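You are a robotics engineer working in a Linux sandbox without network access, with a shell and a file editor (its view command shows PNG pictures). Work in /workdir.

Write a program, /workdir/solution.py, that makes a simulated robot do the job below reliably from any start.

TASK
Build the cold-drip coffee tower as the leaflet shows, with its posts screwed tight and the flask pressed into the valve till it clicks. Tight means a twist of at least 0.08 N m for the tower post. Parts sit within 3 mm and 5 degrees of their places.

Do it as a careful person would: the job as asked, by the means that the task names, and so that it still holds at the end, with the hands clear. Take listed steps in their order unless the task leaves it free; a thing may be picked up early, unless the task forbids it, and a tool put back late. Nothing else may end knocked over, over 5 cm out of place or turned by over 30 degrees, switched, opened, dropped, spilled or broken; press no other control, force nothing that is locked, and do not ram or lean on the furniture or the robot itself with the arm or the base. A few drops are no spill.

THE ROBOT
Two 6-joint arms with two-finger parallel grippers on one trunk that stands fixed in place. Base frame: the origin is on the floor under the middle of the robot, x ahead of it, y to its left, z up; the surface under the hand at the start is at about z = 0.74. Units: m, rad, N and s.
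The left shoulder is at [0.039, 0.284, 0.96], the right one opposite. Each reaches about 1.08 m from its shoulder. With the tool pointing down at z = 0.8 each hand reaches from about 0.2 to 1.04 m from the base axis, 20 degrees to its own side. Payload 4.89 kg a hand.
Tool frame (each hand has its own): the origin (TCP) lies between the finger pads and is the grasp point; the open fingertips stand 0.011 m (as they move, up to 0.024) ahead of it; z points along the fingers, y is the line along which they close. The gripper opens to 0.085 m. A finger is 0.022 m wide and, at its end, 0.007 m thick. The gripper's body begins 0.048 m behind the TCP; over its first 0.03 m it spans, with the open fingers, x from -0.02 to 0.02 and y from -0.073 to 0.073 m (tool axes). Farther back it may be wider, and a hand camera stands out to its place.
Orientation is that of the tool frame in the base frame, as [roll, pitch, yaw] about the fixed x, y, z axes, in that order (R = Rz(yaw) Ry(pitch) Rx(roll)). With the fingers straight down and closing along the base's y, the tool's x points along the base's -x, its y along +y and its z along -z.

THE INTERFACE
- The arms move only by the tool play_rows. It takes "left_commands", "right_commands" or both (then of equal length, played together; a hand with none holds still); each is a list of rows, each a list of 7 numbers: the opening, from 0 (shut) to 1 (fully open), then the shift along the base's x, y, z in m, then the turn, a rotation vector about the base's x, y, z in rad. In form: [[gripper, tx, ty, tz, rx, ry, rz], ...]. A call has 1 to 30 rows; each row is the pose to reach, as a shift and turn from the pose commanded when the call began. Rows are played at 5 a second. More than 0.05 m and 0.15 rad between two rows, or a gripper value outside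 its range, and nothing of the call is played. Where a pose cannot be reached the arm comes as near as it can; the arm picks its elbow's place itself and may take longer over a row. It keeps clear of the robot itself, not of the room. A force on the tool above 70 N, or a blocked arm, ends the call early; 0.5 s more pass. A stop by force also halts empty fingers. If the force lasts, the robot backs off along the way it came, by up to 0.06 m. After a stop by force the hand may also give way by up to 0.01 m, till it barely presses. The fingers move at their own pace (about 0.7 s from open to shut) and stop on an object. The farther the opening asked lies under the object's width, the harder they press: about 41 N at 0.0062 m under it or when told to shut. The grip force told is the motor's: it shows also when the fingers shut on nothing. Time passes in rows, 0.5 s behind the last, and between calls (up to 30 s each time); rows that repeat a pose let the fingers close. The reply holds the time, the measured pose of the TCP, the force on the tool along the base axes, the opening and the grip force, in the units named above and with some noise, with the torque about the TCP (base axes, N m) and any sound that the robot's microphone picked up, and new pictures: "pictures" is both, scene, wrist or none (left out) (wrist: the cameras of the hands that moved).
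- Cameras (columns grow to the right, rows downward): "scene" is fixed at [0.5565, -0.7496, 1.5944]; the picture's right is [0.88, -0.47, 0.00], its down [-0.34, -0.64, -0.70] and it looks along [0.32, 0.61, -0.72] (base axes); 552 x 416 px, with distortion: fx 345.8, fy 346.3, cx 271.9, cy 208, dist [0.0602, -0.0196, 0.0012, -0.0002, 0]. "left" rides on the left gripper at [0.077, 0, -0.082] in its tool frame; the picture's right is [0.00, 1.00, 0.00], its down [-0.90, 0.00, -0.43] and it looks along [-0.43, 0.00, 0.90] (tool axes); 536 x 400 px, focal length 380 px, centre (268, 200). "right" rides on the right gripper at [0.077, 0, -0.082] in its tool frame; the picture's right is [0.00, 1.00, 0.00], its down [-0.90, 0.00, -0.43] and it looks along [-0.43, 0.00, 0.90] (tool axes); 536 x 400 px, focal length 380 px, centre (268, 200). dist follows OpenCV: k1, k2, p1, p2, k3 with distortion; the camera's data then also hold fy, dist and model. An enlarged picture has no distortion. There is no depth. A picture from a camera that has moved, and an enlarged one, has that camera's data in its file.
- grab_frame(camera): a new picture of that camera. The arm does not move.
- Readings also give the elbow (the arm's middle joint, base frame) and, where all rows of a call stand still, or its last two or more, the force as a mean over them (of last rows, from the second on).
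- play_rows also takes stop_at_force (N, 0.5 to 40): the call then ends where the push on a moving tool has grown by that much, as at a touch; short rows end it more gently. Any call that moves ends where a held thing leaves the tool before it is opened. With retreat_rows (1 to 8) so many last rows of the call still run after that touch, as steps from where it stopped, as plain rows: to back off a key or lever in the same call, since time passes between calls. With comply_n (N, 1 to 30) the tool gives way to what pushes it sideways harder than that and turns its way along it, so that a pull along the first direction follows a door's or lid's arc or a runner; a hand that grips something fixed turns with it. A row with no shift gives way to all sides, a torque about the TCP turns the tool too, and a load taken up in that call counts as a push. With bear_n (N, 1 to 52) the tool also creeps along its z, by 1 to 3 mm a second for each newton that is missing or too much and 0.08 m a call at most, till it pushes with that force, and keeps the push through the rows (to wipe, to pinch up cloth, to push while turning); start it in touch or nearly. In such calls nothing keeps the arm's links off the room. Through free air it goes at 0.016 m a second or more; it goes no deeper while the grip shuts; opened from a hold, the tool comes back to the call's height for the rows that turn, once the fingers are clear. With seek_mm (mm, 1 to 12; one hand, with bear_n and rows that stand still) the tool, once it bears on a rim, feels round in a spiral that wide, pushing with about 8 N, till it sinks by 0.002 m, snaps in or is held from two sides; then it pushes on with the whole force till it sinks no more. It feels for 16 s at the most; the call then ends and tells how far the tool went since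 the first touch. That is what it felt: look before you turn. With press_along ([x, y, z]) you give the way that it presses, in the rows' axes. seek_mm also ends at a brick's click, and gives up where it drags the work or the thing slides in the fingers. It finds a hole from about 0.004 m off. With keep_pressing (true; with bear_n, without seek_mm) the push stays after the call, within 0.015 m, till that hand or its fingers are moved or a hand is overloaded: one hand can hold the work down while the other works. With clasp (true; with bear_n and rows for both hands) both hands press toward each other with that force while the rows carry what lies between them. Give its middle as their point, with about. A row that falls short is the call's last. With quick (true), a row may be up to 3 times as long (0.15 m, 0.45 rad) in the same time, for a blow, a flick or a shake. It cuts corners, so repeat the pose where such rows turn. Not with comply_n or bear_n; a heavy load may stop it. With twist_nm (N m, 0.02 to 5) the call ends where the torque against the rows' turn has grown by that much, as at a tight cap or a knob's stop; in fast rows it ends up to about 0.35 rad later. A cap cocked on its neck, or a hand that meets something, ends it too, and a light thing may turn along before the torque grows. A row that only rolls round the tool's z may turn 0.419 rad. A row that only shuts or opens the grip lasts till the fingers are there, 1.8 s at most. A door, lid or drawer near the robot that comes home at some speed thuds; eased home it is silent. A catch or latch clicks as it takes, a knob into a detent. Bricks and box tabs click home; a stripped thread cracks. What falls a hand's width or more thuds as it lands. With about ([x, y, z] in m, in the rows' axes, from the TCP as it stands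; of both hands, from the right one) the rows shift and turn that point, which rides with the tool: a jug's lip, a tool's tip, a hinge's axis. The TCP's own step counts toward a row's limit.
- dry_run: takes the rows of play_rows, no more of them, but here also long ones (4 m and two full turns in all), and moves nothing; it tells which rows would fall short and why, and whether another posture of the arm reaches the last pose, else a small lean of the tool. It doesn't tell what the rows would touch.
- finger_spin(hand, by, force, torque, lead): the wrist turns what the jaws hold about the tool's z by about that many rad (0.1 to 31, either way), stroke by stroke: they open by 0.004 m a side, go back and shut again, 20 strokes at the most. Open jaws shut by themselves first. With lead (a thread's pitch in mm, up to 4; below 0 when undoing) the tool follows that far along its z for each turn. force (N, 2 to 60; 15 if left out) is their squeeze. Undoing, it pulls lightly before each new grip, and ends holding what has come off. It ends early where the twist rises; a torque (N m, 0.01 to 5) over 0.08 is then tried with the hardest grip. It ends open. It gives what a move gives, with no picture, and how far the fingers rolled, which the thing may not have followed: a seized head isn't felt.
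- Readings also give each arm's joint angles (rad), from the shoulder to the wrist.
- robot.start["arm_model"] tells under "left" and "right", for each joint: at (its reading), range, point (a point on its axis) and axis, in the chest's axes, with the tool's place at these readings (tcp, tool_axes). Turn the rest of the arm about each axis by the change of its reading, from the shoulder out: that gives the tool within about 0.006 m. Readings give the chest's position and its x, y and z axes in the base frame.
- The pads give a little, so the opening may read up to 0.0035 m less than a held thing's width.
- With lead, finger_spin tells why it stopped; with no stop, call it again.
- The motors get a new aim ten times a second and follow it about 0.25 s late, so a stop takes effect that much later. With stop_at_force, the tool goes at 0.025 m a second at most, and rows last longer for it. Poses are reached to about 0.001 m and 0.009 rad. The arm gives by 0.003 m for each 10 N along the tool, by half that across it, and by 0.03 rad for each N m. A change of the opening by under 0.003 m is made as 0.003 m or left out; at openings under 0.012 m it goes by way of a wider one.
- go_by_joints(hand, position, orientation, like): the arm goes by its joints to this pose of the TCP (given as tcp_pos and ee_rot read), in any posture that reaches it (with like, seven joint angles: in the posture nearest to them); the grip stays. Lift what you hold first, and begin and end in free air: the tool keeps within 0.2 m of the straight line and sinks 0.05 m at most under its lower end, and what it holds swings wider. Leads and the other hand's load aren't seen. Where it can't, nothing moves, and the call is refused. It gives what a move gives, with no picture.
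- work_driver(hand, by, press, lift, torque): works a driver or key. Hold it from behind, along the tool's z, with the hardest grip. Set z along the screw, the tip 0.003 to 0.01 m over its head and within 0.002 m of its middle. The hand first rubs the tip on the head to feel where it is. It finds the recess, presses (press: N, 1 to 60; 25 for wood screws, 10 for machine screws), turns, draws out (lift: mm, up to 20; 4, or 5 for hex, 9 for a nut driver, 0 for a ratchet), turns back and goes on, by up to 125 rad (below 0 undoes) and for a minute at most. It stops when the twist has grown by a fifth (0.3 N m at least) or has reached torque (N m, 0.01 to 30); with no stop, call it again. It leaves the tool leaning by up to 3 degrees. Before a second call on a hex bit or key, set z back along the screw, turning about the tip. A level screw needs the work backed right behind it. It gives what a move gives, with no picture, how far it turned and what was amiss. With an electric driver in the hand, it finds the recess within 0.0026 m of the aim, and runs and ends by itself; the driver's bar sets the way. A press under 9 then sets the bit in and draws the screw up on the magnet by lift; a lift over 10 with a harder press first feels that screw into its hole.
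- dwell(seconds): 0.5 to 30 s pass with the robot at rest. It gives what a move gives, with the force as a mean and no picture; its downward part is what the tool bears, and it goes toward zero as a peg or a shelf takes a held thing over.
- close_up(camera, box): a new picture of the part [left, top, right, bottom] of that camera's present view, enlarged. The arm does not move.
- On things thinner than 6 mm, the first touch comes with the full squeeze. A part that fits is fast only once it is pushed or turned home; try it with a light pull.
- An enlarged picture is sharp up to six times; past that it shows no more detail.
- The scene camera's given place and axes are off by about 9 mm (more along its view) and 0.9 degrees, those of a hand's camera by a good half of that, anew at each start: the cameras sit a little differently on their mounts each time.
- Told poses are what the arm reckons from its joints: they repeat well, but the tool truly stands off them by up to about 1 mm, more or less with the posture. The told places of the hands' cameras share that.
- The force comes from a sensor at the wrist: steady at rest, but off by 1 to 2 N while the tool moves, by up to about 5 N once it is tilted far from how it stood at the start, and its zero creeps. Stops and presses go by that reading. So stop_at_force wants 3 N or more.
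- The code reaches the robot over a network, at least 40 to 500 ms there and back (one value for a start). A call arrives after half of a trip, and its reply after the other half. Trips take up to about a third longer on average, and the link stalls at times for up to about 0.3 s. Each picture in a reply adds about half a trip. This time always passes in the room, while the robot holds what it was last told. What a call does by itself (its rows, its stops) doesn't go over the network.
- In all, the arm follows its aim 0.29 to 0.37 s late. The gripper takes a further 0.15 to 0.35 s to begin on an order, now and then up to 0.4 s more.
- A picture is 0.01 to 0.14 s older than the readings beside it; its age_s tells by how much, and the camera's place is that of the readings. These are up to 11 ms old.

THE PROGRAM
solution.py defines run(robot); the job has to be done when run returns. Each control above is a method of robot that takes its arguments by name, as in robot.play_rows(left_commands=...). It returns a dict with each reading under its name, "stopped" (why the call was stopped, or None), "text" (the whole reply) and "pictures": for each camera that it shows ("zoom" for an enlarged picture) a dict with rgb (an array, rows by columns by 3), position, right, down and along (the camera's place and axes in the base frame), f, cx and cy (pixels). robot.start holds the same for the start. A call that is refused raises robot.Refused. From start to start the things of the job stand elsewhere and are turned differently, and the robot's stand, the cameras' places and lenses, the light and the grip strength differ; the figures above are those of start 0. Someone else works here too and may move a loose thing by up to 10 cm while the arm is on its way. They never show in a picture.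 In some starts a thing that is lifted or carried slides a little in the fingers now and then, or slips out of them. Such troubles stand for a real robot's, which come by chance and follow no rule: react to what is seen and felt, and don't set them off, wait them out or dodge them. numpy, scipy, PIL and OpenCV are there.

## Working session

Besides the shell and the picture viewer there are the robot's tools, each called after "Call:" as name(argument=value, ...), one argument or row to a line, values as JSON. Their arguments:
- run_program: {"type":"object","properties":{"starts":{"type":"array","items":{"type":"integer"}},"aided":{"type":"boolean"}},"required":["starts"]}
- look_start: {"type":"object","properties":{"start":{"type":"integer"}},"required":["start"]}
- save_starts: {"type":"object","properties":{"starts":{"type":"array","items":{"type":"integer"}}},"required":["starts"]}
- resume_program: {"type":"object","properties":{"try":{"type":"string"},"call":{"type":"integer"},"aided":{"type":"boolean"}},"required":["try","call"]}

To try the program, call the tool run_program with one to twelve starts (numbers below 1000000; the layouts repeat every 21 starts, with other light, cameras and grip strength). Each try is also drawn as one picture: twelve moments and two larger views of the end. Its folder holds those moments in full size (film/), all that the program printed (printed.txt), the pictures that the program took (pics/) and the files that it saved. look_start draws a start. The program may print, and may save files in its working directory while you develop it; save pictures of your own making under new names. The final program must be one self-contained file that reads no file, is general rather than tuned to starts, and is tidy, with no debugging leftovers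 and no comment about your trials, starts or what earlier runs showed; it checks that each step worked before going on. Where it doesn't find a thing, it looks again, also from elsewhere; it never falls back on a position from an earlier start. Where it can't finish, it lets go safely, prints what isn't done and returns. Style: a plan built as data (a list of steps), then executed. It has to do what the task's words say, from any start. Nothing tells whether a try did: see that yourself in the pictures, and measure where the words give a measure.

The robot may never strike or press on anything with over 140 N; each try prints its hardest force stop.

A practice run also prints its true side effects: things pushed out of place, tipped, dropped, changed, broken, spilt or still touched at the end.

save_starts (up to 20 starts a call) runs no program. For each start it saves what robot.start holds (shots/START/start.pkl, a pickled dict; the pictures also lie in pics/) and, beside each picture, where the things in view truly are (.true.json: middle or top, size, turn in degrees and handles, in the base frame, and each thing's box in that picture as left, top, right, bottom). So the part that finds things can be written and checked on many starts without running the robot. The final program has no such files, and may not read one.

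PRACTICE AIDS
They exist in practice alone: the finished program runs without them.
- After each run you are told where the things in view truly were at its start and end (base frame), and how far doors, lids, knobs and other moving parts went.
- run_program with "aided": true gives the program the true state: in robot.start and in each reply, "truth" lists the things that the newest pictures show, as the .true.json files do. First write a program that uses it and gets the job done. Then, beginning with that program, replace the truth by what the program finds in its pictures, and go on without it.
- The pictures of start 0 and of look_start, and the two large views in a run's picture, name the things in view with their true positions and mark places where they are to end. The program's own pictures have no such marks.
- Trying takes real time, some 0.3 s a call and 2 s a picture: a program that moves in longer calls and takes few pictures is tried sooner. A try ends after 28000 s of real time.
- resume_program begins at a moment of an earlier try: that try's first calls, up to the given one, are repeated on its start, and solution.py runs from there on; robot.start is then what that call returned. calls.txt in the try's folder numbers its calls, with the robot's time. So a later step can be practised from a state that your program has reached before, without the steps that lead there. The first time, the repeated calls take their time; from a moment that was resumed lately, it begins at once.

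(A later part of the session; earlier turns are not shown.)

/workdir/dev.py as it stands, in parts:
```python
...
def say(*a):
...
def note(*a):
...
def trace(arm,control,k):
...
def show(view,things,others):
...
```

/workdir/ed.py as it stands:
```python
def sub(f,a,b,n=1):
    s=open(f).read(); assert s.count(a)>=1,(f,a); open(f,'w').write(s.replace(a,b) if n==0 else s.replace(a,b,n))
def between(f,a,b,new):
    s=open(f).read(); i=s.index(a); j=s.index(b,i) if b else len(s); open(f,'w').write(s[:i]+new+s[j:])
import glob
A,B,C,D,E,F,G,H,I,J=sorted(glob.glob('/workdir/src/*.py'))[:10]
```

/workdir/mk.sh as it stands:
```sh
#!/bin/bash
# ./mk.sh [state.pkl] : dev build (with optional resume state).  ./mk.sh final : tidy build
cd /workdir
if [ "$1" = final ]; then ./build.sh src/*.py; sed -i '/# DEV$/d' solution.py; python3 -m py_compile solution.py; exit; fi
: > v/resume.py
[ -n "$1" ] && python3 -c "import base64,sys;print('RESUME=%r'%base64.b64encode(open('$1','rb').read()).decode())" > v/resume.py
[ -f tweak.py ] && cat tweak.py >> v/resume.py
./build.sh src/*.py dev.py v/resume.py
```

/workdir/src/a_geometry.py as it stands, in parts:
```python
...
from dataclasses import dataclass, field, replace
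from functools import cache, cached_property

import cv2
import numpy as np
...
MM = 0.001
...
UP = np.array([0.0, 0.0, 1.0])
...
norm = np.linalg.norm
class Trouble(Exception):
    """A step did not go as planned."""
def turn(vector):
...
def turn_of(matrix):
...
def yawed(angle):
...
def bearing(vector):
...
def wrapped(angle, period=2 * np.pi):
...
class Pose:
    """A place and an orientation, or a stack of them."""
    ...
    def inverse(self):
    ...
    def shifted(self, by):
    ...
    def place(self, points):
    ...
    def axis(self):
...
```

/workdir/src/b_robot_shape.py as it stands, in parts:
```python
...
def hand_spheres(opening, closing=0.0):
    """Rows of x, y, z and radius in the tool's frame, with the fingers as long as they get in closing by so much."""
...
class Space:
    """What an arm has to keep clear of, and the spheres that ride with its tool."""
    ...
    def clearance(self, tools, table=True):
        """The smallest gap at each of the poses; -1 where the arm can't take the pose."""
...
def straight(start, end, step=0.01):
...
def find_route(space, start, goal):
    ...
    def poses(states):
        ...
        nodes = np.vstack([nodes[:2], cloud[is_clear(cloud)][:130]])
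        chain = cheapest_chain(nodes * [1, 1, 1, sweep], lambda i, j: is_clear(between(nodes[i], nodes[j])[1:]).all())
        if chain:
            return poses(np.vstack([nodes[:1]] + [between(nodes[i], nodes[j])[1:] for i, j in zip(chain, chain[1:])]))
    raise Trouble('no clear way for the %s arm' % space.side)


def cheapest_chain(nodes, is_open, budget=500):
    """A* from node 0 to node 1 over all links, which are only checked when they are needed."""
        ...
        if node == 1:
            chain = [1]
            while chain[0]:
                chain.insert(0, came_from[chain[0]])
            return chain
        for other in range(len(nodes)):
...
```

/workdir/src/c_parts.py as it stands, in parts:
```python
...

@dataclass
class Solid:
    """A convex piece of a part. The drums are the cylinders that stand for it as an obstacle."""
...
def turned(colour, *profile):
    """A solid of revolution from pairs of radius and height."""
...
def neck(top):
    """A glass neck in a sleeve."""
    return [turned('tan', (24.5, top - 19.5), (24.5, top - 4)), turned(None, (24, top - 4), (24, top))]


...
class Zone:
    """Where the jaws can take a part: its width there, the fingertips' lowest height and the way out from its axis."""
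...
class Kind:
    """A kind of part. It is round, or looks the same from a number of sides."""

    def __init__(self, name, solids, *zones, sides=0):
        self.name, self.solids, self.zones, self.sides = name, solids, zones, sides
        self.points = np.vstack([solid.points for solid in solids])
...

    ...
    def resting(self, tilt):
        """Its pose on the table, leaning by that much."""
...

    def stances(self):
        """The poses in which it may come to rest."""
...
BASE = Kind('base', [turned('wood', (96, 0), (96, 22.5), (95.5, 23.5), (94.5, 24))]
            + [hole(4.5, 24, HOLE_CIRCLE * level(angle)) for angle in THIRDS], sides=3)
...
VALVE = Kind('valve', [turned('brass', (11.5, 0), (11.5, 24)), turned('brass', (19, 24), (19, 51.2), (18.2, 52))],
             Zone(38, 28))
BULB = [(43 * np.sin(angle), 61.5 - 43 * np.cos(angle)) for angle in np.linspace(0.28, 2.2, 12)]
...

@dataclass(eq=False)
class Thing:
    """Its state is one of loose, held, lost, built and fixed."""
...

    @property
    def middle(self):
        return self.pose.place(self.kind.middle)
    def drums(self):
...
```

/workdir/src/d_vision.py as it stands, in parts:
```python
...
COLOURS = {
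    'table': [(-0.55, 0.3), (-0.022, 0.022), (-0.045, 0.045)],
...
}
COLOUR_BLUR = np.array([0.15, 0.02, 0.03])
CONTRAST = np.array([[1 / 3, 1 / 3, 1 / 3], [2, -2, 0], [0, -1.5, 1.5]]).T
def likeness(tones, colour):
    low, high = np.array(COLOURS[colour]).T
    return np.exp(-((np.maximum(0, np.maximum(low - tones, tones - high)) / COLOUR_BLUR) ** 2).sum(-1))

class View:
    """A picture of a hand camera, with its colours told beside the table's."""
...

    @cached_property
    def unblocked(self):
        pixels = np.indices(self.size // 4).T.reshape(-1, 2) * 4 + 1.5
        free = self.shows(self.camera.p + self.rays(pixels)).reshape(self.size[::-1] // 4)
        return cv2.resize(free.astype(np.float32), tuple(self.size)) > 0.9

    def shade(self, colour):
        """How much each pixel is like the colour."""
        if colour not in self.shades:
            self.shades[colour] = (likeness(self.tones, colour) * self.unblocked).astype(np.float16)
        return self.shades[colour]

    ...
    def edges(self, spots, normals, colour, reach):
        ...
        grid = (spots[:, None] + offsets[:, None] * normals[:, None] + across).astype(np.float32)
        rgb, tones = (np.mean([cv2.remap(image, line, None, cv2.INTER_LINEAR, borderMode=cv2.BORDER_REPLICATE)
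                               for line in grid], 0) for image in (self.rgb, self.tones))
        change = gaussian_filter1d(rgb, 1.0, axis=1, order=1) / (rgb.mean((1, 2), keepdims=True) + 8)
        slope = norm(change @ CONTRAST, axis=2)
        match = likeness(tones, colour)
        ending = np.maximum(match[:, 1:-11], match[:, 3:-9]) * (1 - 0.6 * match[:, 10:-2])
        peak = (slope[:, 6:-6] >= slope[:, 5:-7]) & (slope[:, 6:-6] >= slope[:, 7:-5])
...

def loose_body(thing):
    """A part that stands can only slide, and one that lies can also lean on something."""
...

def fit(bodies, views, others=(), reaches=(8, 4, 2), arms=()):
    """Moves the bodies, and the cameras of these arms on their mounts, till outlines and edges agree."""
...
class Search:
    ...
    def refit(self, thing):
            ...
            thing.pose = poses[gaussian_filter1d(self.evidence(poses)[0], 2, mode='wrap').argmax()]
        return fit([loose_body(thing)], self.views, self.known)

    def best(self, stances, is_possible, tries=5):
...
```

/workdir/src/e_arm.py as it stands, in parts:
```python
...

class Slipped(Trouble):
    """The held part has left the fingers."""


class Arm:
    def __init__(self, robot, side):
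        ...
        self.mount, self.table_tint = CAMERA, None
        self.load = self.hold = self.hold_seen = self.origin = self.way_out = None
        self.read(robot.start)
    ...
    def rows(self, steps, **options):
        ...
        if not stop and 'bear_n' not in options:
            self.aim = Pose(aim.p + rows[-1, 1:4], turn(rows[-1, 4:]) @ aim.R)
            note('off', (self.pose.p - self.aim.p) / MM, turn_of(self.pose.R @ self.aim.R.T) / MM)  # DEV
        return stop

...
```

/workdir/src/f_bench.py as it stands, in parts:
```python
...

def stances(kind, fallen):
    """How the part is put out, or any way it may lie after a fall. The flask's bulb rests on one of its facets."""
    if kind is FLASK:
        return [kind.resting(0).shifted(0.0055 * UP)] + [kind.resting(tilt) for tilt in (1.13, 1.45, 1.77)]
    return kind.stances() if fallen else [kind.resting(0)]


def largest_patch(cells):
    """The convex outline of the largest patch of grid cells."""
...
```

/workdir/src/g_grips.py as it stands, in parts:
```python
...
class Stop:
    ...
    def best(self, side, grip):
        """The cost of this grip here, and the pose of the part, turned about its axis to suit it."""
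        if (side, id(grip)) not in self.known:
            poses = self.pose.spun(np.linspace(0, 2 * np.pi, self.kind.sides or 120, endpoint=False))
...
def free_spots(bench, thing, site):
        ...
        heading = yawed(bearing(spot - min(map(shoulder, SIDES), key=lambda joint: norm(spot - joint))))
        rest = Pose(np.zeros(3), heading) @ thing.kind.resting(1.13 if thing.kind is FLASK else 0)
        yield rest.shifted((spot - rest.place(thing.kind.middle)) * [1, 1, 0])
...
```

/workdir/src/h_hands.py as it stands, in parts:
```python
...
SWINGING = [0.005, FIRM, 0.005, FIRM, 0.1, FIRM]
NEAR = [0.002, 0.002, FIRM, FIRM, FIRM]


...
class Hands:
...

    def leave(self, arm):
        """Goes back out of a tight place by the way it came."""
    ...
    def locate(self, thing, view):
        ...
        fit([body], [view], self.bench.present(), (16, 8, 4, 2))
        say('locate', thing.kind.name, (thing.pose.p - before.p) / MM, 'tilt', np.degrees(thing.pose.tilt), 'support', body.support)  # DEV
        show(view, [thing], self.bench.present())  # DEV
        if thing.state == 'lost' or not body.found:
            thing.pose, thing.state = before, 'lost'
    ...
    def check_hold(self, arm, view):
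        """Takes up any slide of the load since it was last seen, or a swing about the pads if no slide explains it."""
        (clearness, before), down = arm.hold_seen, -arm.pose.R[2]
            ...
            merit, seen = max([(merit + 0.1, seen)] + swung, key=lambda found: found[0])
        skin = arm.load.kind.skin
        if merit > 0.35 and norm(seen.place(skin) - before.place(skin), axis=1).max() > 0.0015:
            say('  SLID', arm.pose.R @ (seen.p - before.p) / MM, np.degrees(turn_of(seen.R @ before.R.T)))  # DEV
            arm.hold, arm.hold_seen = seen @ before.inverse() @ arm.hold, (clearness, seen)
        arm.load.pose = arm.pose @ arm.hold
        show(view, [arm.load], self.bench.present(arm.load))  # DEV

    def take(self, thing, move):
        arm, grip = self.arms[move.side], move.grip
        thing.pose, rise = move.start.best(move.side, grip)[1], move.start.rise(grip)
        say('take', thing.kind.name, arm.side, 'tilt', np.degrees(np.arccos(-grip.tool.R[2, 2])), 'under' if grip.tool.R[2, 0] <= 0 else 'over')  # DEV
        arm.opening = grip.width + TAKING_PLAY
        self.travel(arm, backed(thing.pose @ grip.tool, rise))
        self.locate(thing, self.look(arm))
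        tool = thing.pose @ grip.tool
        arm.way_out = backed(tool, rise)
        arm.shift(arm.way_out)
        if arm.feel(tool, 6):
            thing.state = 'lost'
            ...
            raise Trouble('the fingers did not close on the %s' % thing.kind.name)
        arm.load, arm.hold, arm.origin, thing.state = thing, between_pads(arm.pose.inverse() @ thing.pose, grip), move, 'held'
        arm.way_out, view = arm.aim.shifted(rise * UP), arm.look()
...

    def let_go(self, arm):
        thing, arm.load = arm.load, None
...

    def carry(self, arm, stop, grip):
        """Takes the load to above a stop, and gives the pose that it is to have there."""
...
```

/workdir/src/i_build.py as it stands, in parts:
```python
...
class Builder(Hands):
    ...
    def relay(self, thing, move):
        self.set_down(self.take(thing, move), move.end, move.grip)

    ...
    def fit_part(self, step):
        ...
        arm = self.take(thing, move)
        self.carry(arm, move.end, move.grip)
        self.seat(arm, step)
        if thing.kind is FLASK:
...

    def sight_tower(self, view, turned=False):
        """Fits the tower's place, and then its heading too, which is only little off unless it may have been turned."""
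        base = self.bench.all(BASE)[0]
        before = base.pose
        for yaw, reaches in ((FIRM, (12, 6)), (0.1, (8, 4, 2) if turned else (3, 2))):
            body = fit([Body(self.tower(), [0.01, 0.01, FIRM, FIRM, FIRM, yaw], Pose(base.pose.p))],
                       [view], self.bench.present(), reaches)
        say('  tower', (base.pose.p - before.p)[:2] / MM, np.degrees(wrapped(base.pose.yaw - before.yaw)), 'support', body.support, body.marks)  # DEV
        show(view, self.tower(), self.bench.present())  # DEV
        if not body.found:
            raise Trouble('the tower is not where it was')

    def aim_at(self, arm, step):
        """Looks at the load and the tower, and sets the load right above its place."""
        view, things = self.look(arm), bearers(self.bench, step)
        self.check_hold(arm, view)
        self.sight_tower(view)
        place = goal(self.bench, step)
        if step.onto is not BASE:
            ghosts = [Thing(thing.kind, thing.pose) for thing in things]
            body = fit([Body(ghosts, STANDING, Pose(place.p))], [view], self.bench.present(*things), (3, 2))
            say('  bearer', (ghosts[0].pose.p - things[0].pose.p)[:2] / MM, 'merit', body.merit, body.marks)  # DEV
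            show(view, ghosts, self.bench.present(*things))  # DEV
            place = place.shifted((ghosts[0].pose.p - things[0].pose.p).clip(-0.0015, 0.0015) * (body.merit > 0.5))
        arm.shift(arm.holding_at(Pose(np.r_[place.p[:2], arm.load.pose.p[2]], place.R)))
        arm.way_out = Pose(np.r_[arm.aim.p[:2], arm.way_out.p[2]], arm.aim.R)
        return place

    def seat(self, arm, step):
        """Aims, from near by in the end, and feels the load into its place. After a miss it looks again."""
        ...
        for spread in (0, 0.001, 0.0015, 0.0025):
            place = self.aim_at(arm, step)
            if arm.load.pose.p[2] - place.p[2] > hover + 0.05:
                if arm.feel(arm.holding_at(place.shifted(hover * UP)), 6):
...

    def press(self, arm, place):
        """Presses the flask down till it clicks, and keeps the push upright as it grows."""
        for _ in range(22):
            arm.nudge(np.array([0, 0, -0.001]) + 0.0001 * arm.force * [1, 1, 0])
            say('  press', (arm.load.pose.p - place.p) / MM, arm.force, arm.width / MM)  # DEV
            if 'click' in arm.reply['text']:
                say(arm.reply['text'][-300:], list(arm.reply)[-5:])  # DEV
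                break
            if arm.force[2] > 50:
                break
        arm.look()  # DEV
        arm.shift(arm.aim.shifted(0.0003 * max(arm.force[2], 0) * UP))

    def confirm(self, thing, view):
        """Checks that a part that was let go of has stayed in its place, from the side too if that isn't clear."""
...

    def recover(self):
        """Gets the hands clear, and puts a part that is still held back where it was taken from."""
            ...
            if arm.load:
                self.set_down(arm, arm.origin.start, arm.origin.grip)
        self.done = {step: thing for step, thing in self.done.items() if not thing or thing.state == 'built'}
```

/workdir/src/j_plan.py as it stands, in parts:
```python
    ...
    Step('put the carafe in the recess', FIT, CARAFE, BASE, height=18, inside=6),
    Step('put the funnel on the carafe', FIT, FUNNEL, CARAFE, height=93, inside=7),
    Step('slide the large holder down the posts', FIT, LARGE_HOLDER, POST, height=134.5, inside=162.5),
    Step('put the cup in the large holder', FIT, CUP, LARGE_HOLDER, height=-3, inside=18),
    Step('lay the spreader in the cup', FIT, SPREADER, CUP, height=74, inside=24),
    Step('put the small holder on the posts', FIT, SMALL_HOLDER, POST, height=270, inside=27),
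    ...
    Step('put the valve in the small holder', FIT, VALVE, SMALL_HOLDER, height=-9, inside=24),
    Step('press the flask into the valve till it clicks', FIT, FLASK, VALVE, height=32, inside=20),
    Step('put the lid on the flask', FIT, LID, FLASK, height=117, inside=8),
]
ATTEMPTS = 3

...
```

```bash
cd /workdir; for r in 0 1 2; do echo "--- $r"; awk '/== step 10/{f=1} /== step 11/{f=0} f' runs/022_start$r/log.txt | grep -v true-est | cut -c1-150 | head -32; done; rm -f v/a.png; python3 mont.py v/a.png 3 1 $(ls runs/022_start0/fit05[2-5]* | head -6)
```

```text
--- 0
220/51 == step 10 slide the large holder down the posts t 811.30 cpu 148 MB 383
220/51 take large holder left tilt 25.00 under
223/52 locate large holder [0.0 -0.4 -0.0] tilt 0.00 support 0.98
226/52   width 27.90 force [-1.5 -1.2 -0.5]
227/53   stands 0.80 [-0.3 -0.3 0.1]
230/54   hold was 0.82 scan -0:0.23 5:0.52 8:0.32 12:0.33 16:0.38 20:0.36 24:0.32 28:0.31
230/54   swung 0.86
230/54   SLID [0.2 -0.0 -3.5] [0.0 -4.0 0.0]
230/54   tower [0.0 0.0] 0.00 support 0.00 0
230/54 TROUBLE the tower is not where it was
233/55   hold was 0.82 scan -0:0.21 4:0.28 8:0.48 12:0.40 16:0.48 20:0.45 24:0.46 28:0.44
233/55   swung 0.77
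233/55   SLID [0.4 -0.1 -4.0] [0.0 -4.5 0.0]
236/55 set down large holder [0.691 0.299 0.740] True [-0.1 0.4 0.0]
238/55 == step 10 slide the large holder down the posts t 858.50 cpu 154 MB 383
238/55 take large holder left tilt 25.00 under
240/56 locate large holder [-0.8 0.4 -0.0] tilt 0.00 support 0.90
243/56   width 27.90 force [-1.6 -1.9 -0.3]
244/57   stands 0.71 [-0.5 0.0 0.2]
247/58   hold was 0.73 scan 0:0.72 4:0.25 8:0.32 12:0.38 16:0.35 20:0.39 24:0.33 28:0.30
247/58   swung 0.85
247/58   tower [0.0 0.0] 0.00 support 0.00 0
247/58 TROUBLE the tower is not where it was
250/59   hold was 0.73 scan 0:0.71 4:0.27 8:0.31 12:0.32 16:0.29 20:0.42 24:0.41 28:0.30
250/59   swung 0.86
253/59 set down large holder [0.691 0.299 0.740] True [0.5 -0.6 0.2]
255/59 == step 10 slide the large holder down the posts t 898.50 cpu 161 MB 383
255/59 take large holder left tilt 25.00 under
257/60 locate large holder [0.4 -0.7 -0.0] tilt 0.00 support 1.00
260/60   width 27.90 force [-2.0 -1.2 -0.6]
261/61   stands 0.66 [-0.1 -0.3 0.1]
264/62   hold was 0.78 scan 0:0.75 4:0.26 8:0.30 12:0.34 16:0.34 20:0.33 24:0.32 28:0.29
--- 1
256/54 == step 10 slide the large holder down the posts t 956.70 cpu 150 MB 389
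256/54 take large holder left tilt 25.00 under
259/55 locate large holder [-0.1 0.2 -0.0] tilt 0.00 support 1.00
262/55   width 28.10 force [0.2 -0.6 1.1]
263/56   stands 0.89 [-0.4 0.2 0.2]
266/57   hold was 0.88 scan -0:0.91 4:0.24 8:0.26 12:0.23 16:0.26 20:0.22 24:0.29 28:0.24
266/57   swung 0.91
266/57   tower [0.0 0.0] 0.00 support 0.00 0
266/57 TROUBLE the tower is not where it was
269/58   hold was 0.88 scan 0:0.92 4:0.28 8:0.32 12:0.29 16:0.27 20:0.25 24:0.26 28:0.24
269/58   swung 0.93
272/58 set down large holder [0.721 0.299 0.740] True [0.4 -0.4 -0.2]
274/58 == step 10 slide the large holder down the posts t 1005.00 cpu 156 MB 389
274/58 take large holder left tilt 25.00 under
276/59 locate large holder [0.0 -0.1 -0.0] tilt 0.00 support 1.00
279/59   width 28.10 force [-0.4 -0.5 1.5]
280/60   stands 0.91 [-0.1 0.1 0.0]
283/61   hold was 0.90 scan -0:0.23 4:0.26 8:0.33 12:0.28 16:0.23 20:0.27 24:0.27 28:0.27
283/61   swung 0.79
283/61   SLID [0.8 -1.2 -6.7] [-0.0 -7.5 -0.0]
283/61   tower [0.0 0.0] 0.00 support 0.00 0
283/61 TROUBLE the tower is not where it was
286/62   hold was 0.90 scan -1:0.12 3:0.36 7:0.34 12:0.32 16:0.30 20:0.30 24:0.28 28:0.26
286/62   swung 0.74
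286/62   SLID [-0.7 0.0 -3.5] [0.0 -4.6 0.0]
289/62 set down large holder [0.721 0.299 0.740] True [-0.5 0.3 0.3]
291/62 == step 10 slide the large holder down the posts t 1046.90 cpu 161 MB 389
291/62 take large holder left tilt 25.00 under
293/63 locate large holder [0.1 0.3 -0.0] tilt 0.00 support 1.00
296/63   width 28.10 force [0.4 -0.8 0.3]
297/64   stands 0.91 [-0.1 -0.0 0.0]
300/65   hold was 0.89 scan -0:0.89 4:0.31 8:0.27 12:0.30 16:0.25 20:0.33 24:0.31 28:0.29
--- 2
225/51 == step 10 slide the large holder down the posts t 864.40 cpu 152 MB 388
225/51 take large holder left tilt 25.00 under
228/52 locate large holder [0.7 -0.1 -0.0] tilt 0.00 support 0.80
231/52   width 27.90 force [0.3 -1.2 0.9]
232/53   stands 0.48 [-0.4 -0.1 0.2]
236/54   hold was 0.50 scan 1:0.63 3:0.10 8:0.11 12:0.10 16:0.12 20:0.09 24:0.10 28:0.11
236/54   swung 0.68
236/54   tower [4.0 0.4] 0.01 support 0.43 7
236/54 TROUBLE the tower is not where it was
240/55   hold was 0.50 scan 0:0.61 3:0.10 8:0.07 12:0.11 16:0.12 20:0.09 24:0.12 29:0.14
240/55   swung 0.77
240/55   SLID [0.2 0.2 -0.3] [0.0 1.1 0.0]
243/55 set down large holder [0.640 0.168 0.740] True [0.5 0.1 -0.9]
245/55 == step 10 slide the large holder down the posts t 919.70 cpu 157 MB 388
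245/55 take large holder left tilt 25.00 under
247/56 locate large holder [0.6 0.3 -0.0] tilt 0.00 support 0.82
250/56   width 27.90 force [0.2 -1.1 0.4]
251/57   stands 0.53 [-0.3 0.0 0.1]
255/58   hold was 0.53 scan 0:0.63 4:0.08 8:0.09 12:0.10 15:0.10 20:0.11 24:0.10 29:0.24
255/58   swung 0.69
255/58   tower [-3.0 -2.3] 0.37 support 0.74 19
255/58   bearer [-0.0 0.0] merit 0.86 18
259/58   lower False [0.1 0.7 167.4] push [-0.4 -0.1 -0.1]
261/58   lower False [-0.3 0.2 127.4] push [-0.9 0.0 -0.0]
263/58   lower False [-0.6 0.2 87.3] push [-0.3 0.3 0.4]
265/58   lower False [-0.4 0.4 47.7] push [-0.1 -0.0 0.0]
267/58   lower False [-0.3 0.5 7.9] push [-1.0 0.3 -0.3]
269/58   lower True [-0.5 0.4 -0.2] push [-0.4 0.3 2.7]
272/59 confirm large holder [-0.6 0.1 -0.0] merit 1.00 1.00 28
```

View /workdir/v/a.png

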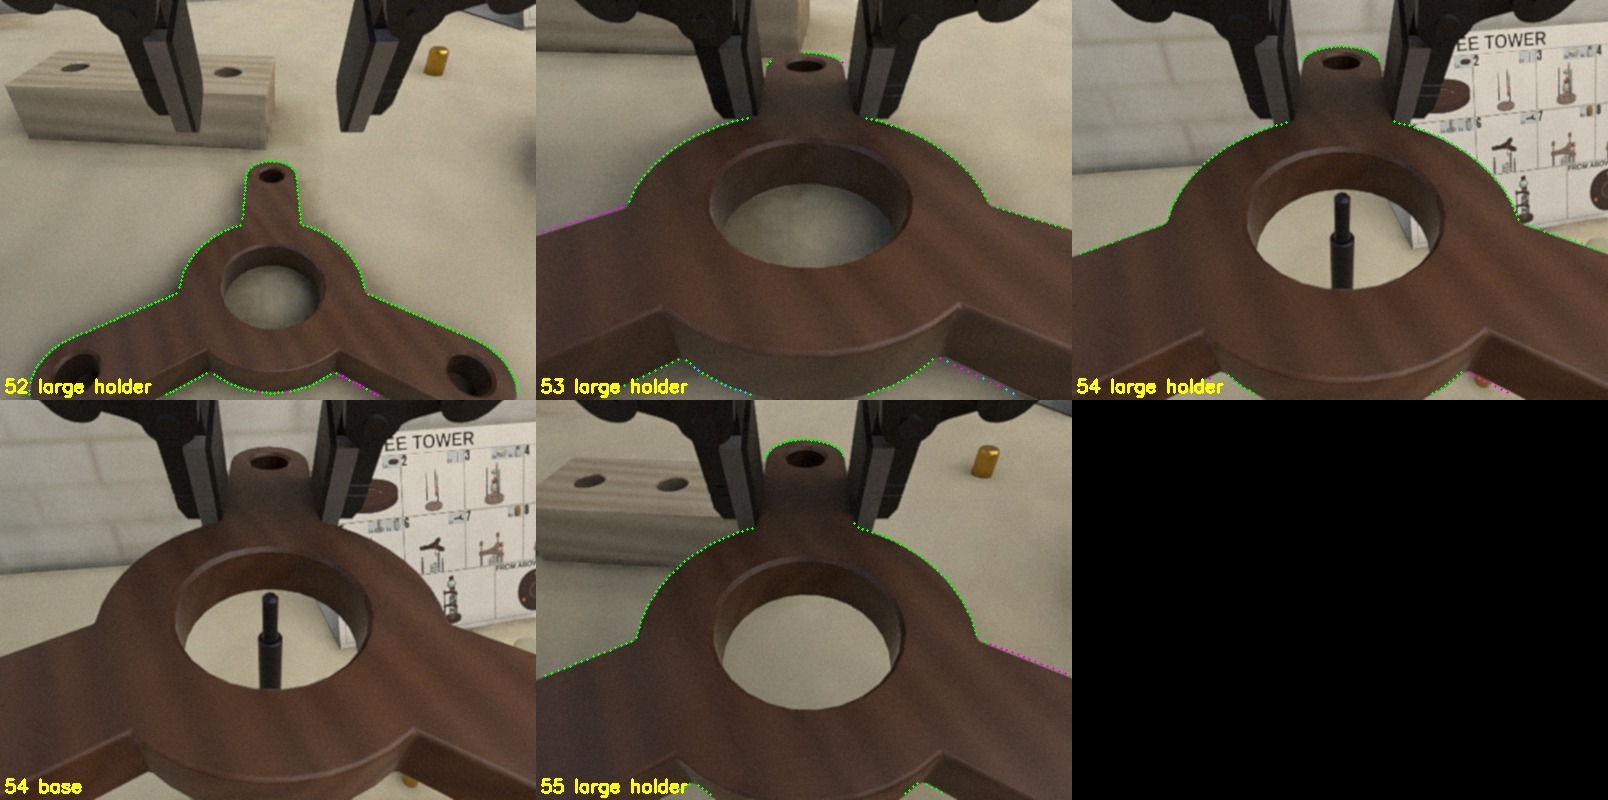

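```bash
cd /workdir; awk '$1==169{f=1} $1==173{f=0} f' runs/022_start2/trace.txt | cut -c1-330; python3 - <<'E'
import re,glob,numpy as np
for f in sorted(glob.glob('/workdir/runs/022_*/trace.txt')):
    L=open(f).read().split('\n'); O=[]; prev=0
    for a,b in zip(L,L[1:]):
        if b.strip().startswith('off'):
            v=np.array(re.findall(r'-?\d+\.?\d*',b),float); e=np.linalg.norm(v[:3]); O.append((e,np.linalg.norm(v[3:])))
            if e>2 and prev<2: print(f[-16:-10],a[:260],b)
            prev=e
    print(np.percentile(O,[50,90,97],axis=0).round(1).T)
E
sed -n 168,174p runs/022_start2/calls.txt
```

```text
169 t741 r play_r 1 [0. 0. 0.] p [ 624.7 -226.6  834.6] F [ 2.  -0.7  0. ] T [0.13, 0.35, 0.0] w47.6 
      off [-5.7  0.9 -8.7] [-14.6  -2.3   5.6]
170 t744 r play_r 8 [ 0.  0. 80.] p [ 624.3 -226.3  914.3] F [ 1.7 -0.5 -2.4] T [0.08, 0.22, 0.01] w47.6 
      off [-6.1  1.2 -9. ] [-14.6  -2.3   5.6]
171 t752 r play_r 21 [ 36.6 186.5 246.8] p [ 660.7  -40.1 1160.7] F [ 1.2 -0.6 -2. ] T [0.09, 0.15, 0.02] w47.6 
      off [-6.3  0.9 -9.4] [ 7.9 15.6  2.4]
172 t754 r play_r 9 [ 38.6  19.8 -88.7] p [ 700.1  -19.5 1073. ] F [ 1.5  0.1 -1.7] T [-0.02, 0.24, 0.02] w47.6 
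      off [-5.5  1.8 -8.3] [10.2 11.6  9.1]
start0 73 t257 l play_r 8 [ 0.  0. 80.] p [654.1  19.8 853. ] F [ 0.2  0.4 -0.2] T [-0.06, 0.05, 0.01] w0.0        off [-6.4 -2.9 -8.6] [-4.2 13.3 -4. ]
[[ 0.6  1.2 11.1]
 [ 4.1  8.6 17.7]]
start1 90 t316 l play_r 8 [ 0.  0. 80.] p [691.7 -39.1 852.8] F [-0.3 -0.8 -0.2] T [0.11, -0.04, -0.01] w0.0        off [-4.8 -2.9 -8.2] [-0.2 13.2 -2. ]
[[ 0.5  1.   9.2]
 [ 3.6  7.9 13.3]]
start2 72 t258 r play_r 8 [ 0.  0. 80.] p [679.5 -13.3 852.4] F [ 0.3  0.3 -0.3] T [-0.01, 0.04, -0.02] w0.0        off [-6.3  1.3 -9. ] [-2.5 14.1  3.9]
start2 164 t731 r play_r 12 [ 180.7  321.9 -216.7] p [ 624.5 -226.7  914.7] F [ 1.8 -1.2 -0.6] T [0.18, 0.24, 0.01] w65.3        off [-6.2  1.4 -8.6] [-13.7  -2.7  -0.4]
[[ 0.5  1.  10.7]
 [ 4.8 11.6 14.8]]
[[0.5 0.7 0.8]
 [3.4 5.9 7. ]]
168 739.9 s play_rows
169 740.9 s play_rows
170 743.5 s play_rows
171 751.6 s play_rows
172 754.1 s play_rows
173 755.1 s play_rows
174 757.2 s play_rows
```

```bash
cd /workdir; free -m | head -3; cat > stats.py <<'E'
import sys,re,glob,collections
import numpy as np
D=collections.defaultdict(list)
for f in sorted(sum([glob.glob('runs/%s_*/log.txt'%a) for a in sys.argv[1:]],[])):
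    part=None
    for l in open(f):
        w=l.split()
        if w[1]=='take': part=re.search(r'take (.*?) (left|right)',l).group(1)
        m=re.search(r'locate (.*?) \[.*(?:support|merit) (\S+)',l)
        if m: D['locate',m.group(1)].append(float(m.group(2)))
        if w[1]=='stands': D['stands',part].append(float(w[2]))
        if w[1]=='tower': D['tower marks',part].append(int(w[-1])); D['tower support',part].append(float(w[-2]))
        m=re.search(r'confirm (.*?) \[.*merit (\S+)',l)
        if m: D['confirm',m.group(1)].append(float(m.group(2)))
        if w[1]=='width': D['width',part].append(float(w[2]))
last=None
for k in sorted(D,key=str):
    if k[0]!=last: print('\n'+k[0],end=': '); last=k[0]
    print('%s %g/%g/%g'%(k[1],*np.round(np.percentile(D[k],[0,50,100]),2)),end='; ')
print()
E
python3 stats.py 022; grep -h screwed runs/022*/log.txt | cut -c1-260 | head -4
```

```text
               total        used        free      shared  buff/cache   available
Mem:            3984         340        3504          13         363        3643
Swap:              0           0           0

confirm: carafe 0.51/0.53/0.53; cup 0.67/0.67/0.67; finial 0.59/0.65/0.77; funnel 0.97/0.97/1; large holder 1/1/1; post 0.79/0.88/0.98; small holder 1/1/1; spreader 0/0.3/0.6; valve 0.77/0.77/0.77; 
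locate: base 0.99/0.99/0.99; carafe 0.23/0.3/0.44; cup 0.59/0.59/0.59; finial 0.96/0.98/1; flask 0.4/0.42/0.43; funnel 0.79/0.98/1; large holder 0.8/0.99/1; post 0.96/1/1; small holder 0.82/0.83/0.84; spreader 0.95/0.98/1; valve 1/1/1; 
stands: carafe 0.44/0.5/0.51; cup 0.49/0.49/0.49; finial 0.68/0.74/0.96; flask 0.52/0.53/0.54; funnel 0.74/0.9/1; large holder 0.48/0.76/0.91; post 0.65/0.93/0.96; small holder 0.91/0.91/0.91; spreader 0.8/0.8/0.81; valve 0.65/0.65/0.65; 
tower marks: carafe 291/353/369; cup 275/275/275; finial 40/132/142; flask 0/0/0; funnel 419/444.5/452; large holder 0/0/19; post 46/209/424; small holder 250/250/250; spreader 347/415.5/484; valve 174/174/174; 
tower support: carafe 0.63/0.7/0.83; cup 0.79/0.79/0.79; finial 0.87/0.96/1; flask 0/0/0; funnel 0.58/0.63/0.65; large holder 0/0/0.74; post 0.71/0.88/1; small holder 0.71/0.71/0.71; spreader 0.67/0.7/0.73; valve 0.89/0.89/0.89; 
width: carafe 47.6/47.8/48.1; cup 55.3/55.3/55.3; finial 17.5/17.7/17.9; flask 46.8/47.2/47.6; funnel 52.9/53.8/54; large holder 27.9/27.9/28.1; post 12.7/12.8/13; small holder 27.9/27.9/27.9; spreader 11.6/11.75/11.9; valve 38/38/38; 
112/30 screwed left the twist at the wrist rose to the torque asked for 18.48 [0.8 -0.0 -3.9]
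139/35 screwed left the twist at the wrist rose to the torque asked for 18.57 [-0.9 -1.1 -2.7]
166/40 screwed left the twist at the wrist rose to the torque asked for 18.75 [0.8 -1.2 -3.4]
141/33 screwed left the twist at the wrist rose to the torque asked for 18.48 [1.6 -0.3 -2.4]
```

```bash
cd /workdir; cat > v/e.py <<'E'
exec(open('ed.py').read())
sub(C,"(24.5, top - 19.5), (24.5, top - 4)","(24.5, top - 18.8), (24.5, top - 4)")
between(C,"BULB = ","LID = ",'''BULB = [(42.5 * np.sin(angle), 64.3 - 42.5 * np.cos(angle)) for angle in np.linspace(0.28, 2.2, 12)]
FLASK = Kind('flask', [turned('red', (10.7, 0), (11.8, 1.5), (11.8, 21)), turned('glass', *BULB, (24, 104.5)), *neck(125)],
             Zone(49, 105))
''')
between(D,"class View:","    @property\n    def camera",'''def tones_of(rgb):
    red, green, blue = np.moveaxis(np.log(rgb + 8), -1, 0)
    return np.stack([(red + green + blue) / 3, red - green, blue - green], -1)


class View:
    """A picture of a hand camera, with its colours told beside the table's."""

    def __init__(self, arm, picture):
        self.arm, self.tool, self.width = arm, arm.pose, arm.width
        self.focal, self.centre = picture['f'], np.array([picture['cx'], picture['cy']]) - 0.5
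        self.size = np.array(picture['rgb'].shape[1::-1])
        self.rgb = cv2.GaussianBlur(picture['rgb'].astype(np.float32), (0, 0), 0.7)
        tones, self.shades = tones_of(self.rgb), {}
        if arm.table_tint is None:
            arm.table_tint = np.median(tones[90:280, 130:-130, 1:], axis=(0, 1))
        bare = (np.abs(tones[..., 1:] - arm.table_tint) < [0.035, 0.06]).all(-1) & (tones[..., 0] > 4.2)
        self.table = np.median(tones[bare][::7], 0) if bare.sum() > 15000 else np.float32([4.9, *arm.table_tint])

''')
sub(D,'''            self.shades[colour] = (likeness(self.tones, colour) * self.unblocked).astype(np.float16)
        return self.shades[colour]''','''            match = likeness(tones_of(self.rgb) - self.table, colour) * self.unblocked
            self.shades[colour] = cv2.convertScaleAbs(match, alpha=255)
        return self.shades[colour] / np.float32(255)''')
sub(D,'''        rgb, tones = (np.mean([cv2.remap(image, line, None, cv2.INTER_LINEAR, borderMode=cv2.BORDER_REPLICATE)
                               for line in grid], 0) for image in (self.rgb, self.tones))''','''        rgb = np.mean([cv2.remap(self.rgb, line, None, cv2.INTER_LINEAR, borderMode=cv2.BORDER_REPLICATE) for line in grid], 0)''')
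sub(D,"match = likeness(tones, colour)\n        ending","match = likeness(tones_of(rgb) - self.table, colour)\n        ending")
sub(D,"low, high = np.array(COLOURS[colour]).T","low, high = np.float32(COLOURS[colour]).T")
sub(D,"COLOUR_BLUR = np.array(","COLOUR_BLUR = np.float32(")
between(D,"def loose_body","def fit(",'''def loose_body(thing, lean=FIRM):
    """A part can slide and turn on the table. One that lies may also lean by about so much more or less."""
    if abs(thing.pose.axis[2]) > 0.9999:
        return Body([thing], [0.02, 0.02, FIRM, FIRM, FIRM, 0.3 if thing.kind.sides else FIRM], Pose(thing.pose.p))
    return Body([thing], [0.02, 0.02, lean / 400, FIRM, lean, 0.2], Pose(thing.middle, yawed(bearing(thing.pose.axis))))


''')
sub(D,"        return fit([loose_body(thing)], self.views, self.known)\n","""        body = fit([loose_body(thing, 0.2)], self.views, self.known)
        if thing.settle():
            body = fit([loose_body(thing)], self.views, self.known, (4, 2))
        return body
""")
between(C,"    def stances(self):","\n\nBASE =",'''    @cached_property
    def stances(self):
        """The poses in which it may come to rest."""
        if self.sides or self.leans:
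            return [self.resting(tilt) for tilt in self.leans or [0]]
        profile = np.c_[norm(self.points[:, :2], axis=1), self.points[:, 2]]
        hull = cv2.convexHull(np.vstack([profile, profile * [-1, 1]]).round(4).astype(np.float32))[:, 0]
        sides = np.roll(hull, -1, 0) - hull
        return [self.resting(np.arctan2(abs(up), out)) for out, up in sides if up >= 0 and np.hypot(out, up) > 0.014]
''')
sub(C,'''    def __init__(self, name, solids, *zones, sides=0):
        self.name, self.solids, self.zones, self.sides = name, solids, zones, sides''','''    def __init__(self, name, solids, *zones, sides=0, leans=()):
        self.name, self.solids, self.zones, self.sides, self.leans = name, solids, zones, sides, leans''')
sub(C,"Zone(49, 105))","Zone(49, 105), leans=np.radians([65, 83, 101]).tolist())")
s=open(C).read().rstrip('\n')+'''

    def settle(self):
        """Puts a lying part in the stance on the table that it is nearly in, and tells whether there is one."""
        for stance in self.kind.stances:
            pose = Pose(np.zeros(3), yawed(bearing(-self.pose.axis))) @ stance
            offset = self.middle - pose.place(self.kind.middle)
            if abs(stance.axis[2]) < 0.99 and abs(stance.tilt - self.pose.tilt) < 0.07 and abs(offset[2]) < 0.006:
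                self.pose = pose.shifted(offset * [1, 1, 0])
                return True
        return False
'''
open(C,'w').write(s)
between(F,"def stances(","def largest_patch",'''def stances(kind, fallen):
    """How the part is put out, or any way it may lie after a fall. The flask stands in its block or lies."""
    if kind is FLASK:
        return [kind.resting(0).shifted(0.0055 * UP)] + kind.stances
    return list(kind.stances) if fallen else [kind.resting(0)]


''')
sub(E,'''            self.aim = Pose(aim.p + rows[-1, 1:4], turn(rows[-1, 4:]) @ aim.R)
''','''            aim = Pose(aim.p + rows[-1, 1:4], turn(rows[-1, 4:]) @ aim.R)
            self.aim = aim if norm(aim.p - self.pose.p) < 0.002 + GIVE * norm(self.force) else self.pose
''')
sub(E,"note('off', (self.pose.p - self.aim.p) / MM, turn_of(self.pose.R @ self.aim.R.T) / MM)","note('off', (self.pose.p - aim.p) / MM, turn_of(self.pose.R @ aim.R.T) / MM)")
sub(E,"\n\nclass Slipped","\nGIVE = 0.0003\n\n\nclass Slipped")
sub(E,"self.load = self.hold = self.hold_seen","self.load = self.grip = self.hold = self.hold_seen")
sub(G,"@dataclass\nclass Grip","@dataclass(eq=False)\nclass Grip")
sub(G,"id(grip)","grip",0)
sub(G,"thing.kind.resting(1.13 if thing.kind is FLASK else 0)","(FLASK.stances[0] if thing.kind is FLASK else thing.kind.resting(0))")
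sub(H,"NEAR = [0.002, 0.002, FIRM, FIRM, FIRM]\n","")
sub(H,'''    def leave(self, arm):''','''    def check_way(self, arm, poses, *without):
        """Makes sure that the hand has room to go straight through these poses."""
        space = Space(arm.side, self.bench.drums(*without), hand_spheres(arm.width))
        if min(space.clearance(straight(start, end)).min() for start, end in zip([arm.aim] + poses, poses)) < -0.002:
            raise Trouble('no room for the %s hand' % arm.side)

    def leave(self, arm):''')
sub(H,"'support', body.support)  # DEV\n        show(view, [thing]","'merit', body.merit)  # DEV\n        show(view, [thing]")
sub(H,"if thing.state == 'lost' or not body.found:","if thing.state == 'lost' or body.merit < 0.45:")
sub(H,'''        """Takes up any slide of the load since it was last seen, or a swing about the pads if no slide explains it."""''','''        """Takes up any slide of the load since it was last seen, or a swing about the pads. Tells whether it moved far."""''')
between(H,"        skin = arm.load.kind.skin\n        if merit > 0.35","    def take(",'''        skin = arm.load.kind.skin
        moved = norm(seen.place(skin) - before.place(skin), axis=1).max() * (merit > 0.35)
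        if moved > 0.0015:
            say('  SLID', arm.pose.R @ (seen.p - before.p) / MM, np.degrees(turn_of(seen.R @ before.R.T)))  # DEV
            arm.hold, arm.hold_seen = seen @ before.inverse() @ arm.hold, (clearness, seen)
        if moved > 0.004:
            arm.grip = replace(arm.grip, tool=arm.hold.inverse())
        arm.load.pose = arm.pose @ arm.hold
        show(view, [arm.load], self.bench.present(arm.load))  # DEV
        return moved > 0.004

''')
sub(H,'''        tool = thing.pose @ grip.tool
        arm.way_out = backed(tool, rise)
''','''        tool = thing.pose @ grip.tool
        self.check_way(arm, [backed(tool, rise), tool, tool.shifted(rise * UP)], thing)
        arm.way_out = backed(tool, rise)
''')
between(H,"        arm.load, arm.hold, arm.origin, thing.state =","    def let_go",'''        arm.load, arm.grip, arm.origin, thing.state = thing, grip, thing.pose, 'held'
        arm.hold = between_pads(arm.pose.inverse() @ thing.pose, grip)
        self.learn_hold(arm)
        arm.way_out = arm.aim.shifted(rise * UP)
        self.leave(arm)
        return arm

    def learn_hold(self, arm):
        """Sees how a part that still stands sits in the fingers, and lets go of it if that isn't as it should be."""
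        view, thing = arm.look(), arm.load
        across = np.cross(arm.pose.R[:, 1], UP) @ arm.pose.R
        fits = [self.see_hold(arm, view, arm.hold.shifted(shift * across), STANDING) for shift in (0, -0.004, 0.004, -0.008, 0.008)]
        merit, seen = max(fits, key=lambda found: found[0] + 0.1 * (found is fits[0]))
        say('  stands', merit, (seen.p - arm.hold.p) / MM, *['%.2f' % f[0] for f in fits])  # DEV
        show(view, [Thing(thing.kind, arm.pose @ seen)], self.bench.present(thing))  # DEV
        if merit < 0.3 or norm(seen.p - arm.hold.p) > 0.004:
            self.let_go(arm)
            thing.state = 'lost'
            raise Trouble('the %s sat askew in the fingers' % thing.kind.name)
        arm.hold = arm.hold.shifted((seen.p - arm.hold.p) * [1, 0, 1] * (merit > 0.4))
        arm.hold_seen = self.see_hold(arm, view, seen, SLIDING)

''')
between(H,"    def carry(",None,'''    def carry(self, arm, stop):
        """Takes the load to above a stop, anew if it has slid on the way. Gives its pose there and the last picture."""
        for _ in range(4):
            cost, pose = stop.best(arm.side, arm.grip)
            if cost == np.inf:
                break
            self.travel(arm, (pose @ arm.hold.inverse()).shifted(stop.rise(arm.grip) * UP))
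            view = self.look(arm)
            if not self.check_hold(arm, view):
                arm.way_out = arm.aim
                return pose, view
        raise Trouble('the %s has slid too far in the fingers' % arm.load.kind.name)

    def set_down(self, arm, stop):
        thing, (pose, _) = arm.load, self.carry(arm, stop)
        arm.shift(arm.holding_at(Pose(np.r_[pose.p[:2], thing.pose.p[2]], pose.R)))
        tool = arm.holding_at(pose)
        touched = arm.feel(tool.shifted(0.006 * UP)) or arm.feel(tool.shifted(-0.008 * UP), 3.5, 0.0015)
        say('set down', thing.kind.name, pose.p, touched, (thing.pose.p - pose.p) / MM)  # DEV
        if thing.pose.p[2] - pose.p[2] > 0.02:
            raise Trouble('the %s met something above the table' % thing.kind.name)
        self.let_go(arm)
        thing.pose = alike(thing, pose)

    def put_back(self, arm):
        """Sets the load down where it was taken from, or else on a free spot."""
        thing = arm.load
        for pose in chain([arm.origin], free_spots(self.bench, thing, self.bench.all(BASE)[0].pose.p)):
            try:
                return self.set_down(arm, Stop(self.bench, thing, pose, False))
            except Slipped:
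                raise
            except Trouble:
                self.leave(arm)
        raise Trouble('no place to put the %s down' % thing.kind.name)
''')
sub(A,"from functools import cache, cached_property\n","from functools import cache, cached_property\nfrom itertools import chain\n")
sub(B,"        chain = cheapest_chain(","        way = cheapest_chain(")
sub(B,"        if chain:\n","        if way:\n"); sub(B,"zip(chain, chain[1:])","zip(way, way[1:])")
sub(B,'''            chain = [1]
            while chain[0]:
                chain.insert(0, came_from[chain[0]])
            return chain''','''            way = [1]
            while way[0]:
                way.insert(0, came_from[way[0]])
            return way''')
sub(I,"self.set_down(self.take(thing, move), move.end, move.grip)","self.set_down(self.take(thing, move), move.end)")
sub(I,'''        self.carry(arm, move.end, move.grip)
        self.seat(arm, step)''','''        self.seat(arm, step, self.carry(arm, move.end)[1])''')
between(I,"    def sight_tower","        place = goal(self.bench, step)\n        if step.onto is not BASE",'''    def sight_tower(self, view, turned=False):
        """Fits the tower's place, and then its heading too, if the picture shows enough of it."""
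        ghosts, base = {thing: Thing(thing.kind, thing.pose) for thing in self.tower()}, self.bench.all(BASE)[0]
        for yaw, reaches in ((FIRM, (12, 6)), (0.1, (8, 4, 2) if turned else (3, 2))):
            body = Body(list(ghosts.values()), [0.01, 0.01, FIRM, FIRM, FIRM, yaw], Pose(ghosts[base].pose.p))
            fit([body], [view], self.bench.present(*ghosts), reaches)
        say('  tower', (ghosts[base].pose.p - base.pose.p)[:2] / MM, np.degrees(wrapped(ghosts[base].pose.yaw - base.pose.yaw)), 'support', body.support, body.marks)  # DEV
        show(view, list(ghosts.values()), self.bench.present(*ghosts))  # DEV
        if body.marks >= 35:
            if not body.found:
                raise Trouble('the tower is not where it was')
            for thing, ghost in ghosts.items():
                thing.pose = ghost.pose

    def aim_at(self, arm, step, view=None):
        """Looks at the load and the tower, and sets the load right above its place."""
        if not view:
            view = self.look(arm)
            self.check_hold(arm, view)
        self.sight_tower(view)
        things = bearers(self.bench, step)
''')
sub(I,'''        arm.shift(arm.holding_at(Pose(np.r_[place.p[:2], arm.load.pose.p[2]], place.R)))
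        arm.way_out''','''        above = arm.holding_at(Pose(np.r_[place.p[:2], arm.load.pose.p[2]], place.R))
        self.check_way(arm, [above, arm.holding_at(place)])
        arm.shift(above)
        arm.way_out''')
sub(I,"def seat(self, arm, step):","def seat(self, arm, step, view):")
sub(I,"            place = self.aim_at(arm, step)\n            if arm.load.pose.p[2] - place","            place, view = self.aim_at(arm, step, view), None\n            if arm.load.pose.p[2] - place")
sub(I,"self.set_down(arm, arm.origin.start, arm.origin.grip)","self.put_back(arm)")
between(I,"    def press(","    def confirm",'''    def press(self, arm, place):
        """Presses the flask down till it clicks, and keeps the push upright as it grows."""
        free = arm.force * [1, 1, 0]
        for _ in range(26):
            arm.nudge(-0.001 * UP + 0.0001 * (arm.force - free) * [1, 1, 0])
            say('  press', (arm.load.pose.p - place.p) / MM, arm.force, arm.width / MM, arm.reply.get('heard'))  # DEV
            if 'click' in arm.reply.get('heard', '') or arm.force[2] > 55:
                break
        arm.look()  # DEV
        arm.shift(arm.aim.shifted(GIVE * max(arm.force[2], 0) * UP))

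''')
sub(I,'''    def recover(self):''','''    def stand_back(self, step):
        self.park(*self.arms.values())

    def recover(self):''')
sub(J,"height=117, inside=8),\n","height=117, inside=8),\n    Step('move the hands clear', Builder.stand_back),\n")
sub(J,"ATTEMPTS = 3","ATTEMPTS = 4")
sub(J,"FIT, FLASK, VALVE, height=32","FIT, FLASK, VALVE, height=31")
sub(J,"height=93, inside=7","height=92.5, inside=7"); sub(J,"height=74, inside=24","height=73.5, inside=24")
E
python3 v/e.py && ./mk.sh && cat ds.py | head -30; cat plan_test.py; ls *.py
```

```text
exec(open('/workdir/lib.py').read())
DIRS=['runs/016_start1']+['runs/017_start%d'%s for s in (0,2,5,8,11,14,17)]+['runs/014_start3']
def dataset(d, calibrate=True):
    import os
    arms={s:FakeArm(s) for s in SIDES}; S=load_views(d+'/*_survey.pkl',arms); C=load_views(d+'/*_cal.pkl',arms)
    T=true_things(pickle.load(open(d+'/truth.pkl','rb')))
    if calibrate:
        if not os.path.exists(d+'/mounts.npy'):
            L=[Thing(t.kind,t.pose) for t in T]
            B=[loose_body(t) for t in L if t.kind in (BASE,LARGE_HOLDER,SMALL_HOLDER,LID,FUNNEL,SPREADER,VALVE,FINIAL)]
            fit(B[:1],S+C,L,reaches=(16,12),arms=list(arms.values())); fit(B,S+C,L,arms=list(arms.values()))
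            print(d,[round(b.support,2).item() for b in B])
            np.save(d+'/mounts.npy',[np.r_[a.mount.p,turn_of(a.mount.R)] for a in arms.values()])
        for a,m in zip(arms.values(),np.load(d+'/mounts.npy')): a.mount=Pose(m[:3],turn(m[3:]))
    return arms,S,C,T
exec(open('ds.py').read())
import sys,os
STATE['quiet']=True
def bench_of(s):
    st=pickle.load(open('shots/%d/start.pkl'%s,'rb')); import json
    truth={}
    for f in glob.glob('shots/%d/pics/*scene.true.json'%s):
        j=json.load(open(f)); truth=j['things'] if isinstance(j,dict) else j
    T=true_things(truth); posts=sorted([t for t in T if t.kind is POST],key=lambda t:t.pose.p[1])
    T.append(Thing(RACK,Pose(posts[1].pose.p*[1,1,0]+TABLE*UP,yawed(bearing(posts[0].pose.p-posts[2].pose.p))),'fixed'))
    f=[t for t in T if t.kind is FLASK][0]; b=Bench(T,np.array([[0.555,-0.6],[1.25,-0.6],[1.25,0.8],[0.555,0.8]]))
    d=[d for d in DIRS if d.endswith('start%d'%s)]
    if d:
        k=pickle.load(open(d[0]+'/bench.pk','rb')); b.edge,b.leaflet=k['edge'],k['leaflet']; T+=[Thing(BLOCK,Pose(p,R),'fixed') for n,p,R in k['fixed'] if n=='block']
    elif f.pose.tilt<0.1: T.append(Thing(BLOCK,Pose(f.pose.p*[1,1,0]+TABLE*UP),'fixed'))
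    return b
def desc(m): return '%s%d%s:%.1f'%(m.side[0],np.degrees(np.arccos(-m.grip.tool.R[2,2])).round(),'u' if m.grip.tool.R[2,0]<=0 else 'o',m.cost) if m else 'NONE'
for s in map(int,sys.argv[1:]):
    b=bench_of(s); B=Builder.__new__(Builder); B.bench,B.plan=b,PLAN; t0=time.time(); base=b.all(BASE)[0]
    site=choose_site(b); print(s,len(b.things),base.pose.p[:2],'->',site[:2],end=' ')
    try:
        for _ in range(12):
            r=B.next_relay(site)
            if not r: break
            t,m=r; t.pose=m.end.best(m.side,m.grip)[1]; print(t.kind.name,desc(m),end='; ')
    except Trouble as e: print('TROUBLE',e)
    print('\n    ',' '.join(step.part.name[:3]+' '+desc(plan_move(Stop(later,part,part.pose,True),tower_stop(later,step,part))) for step,thing,later,part in foresee(b,site,PLAN)),'%.0fs'%(time.time()-t0),flush=True)
base_lib.py
col.py
dev.py
ds.py
ed.py
exp1.py
exp2.py
exp3.py
exp4.py
k.py
kin.py
lib.py
mont.py
plan_test.py
prof.py
solution.py
stats.py
t.py
tools_list.py
vis0.py
```

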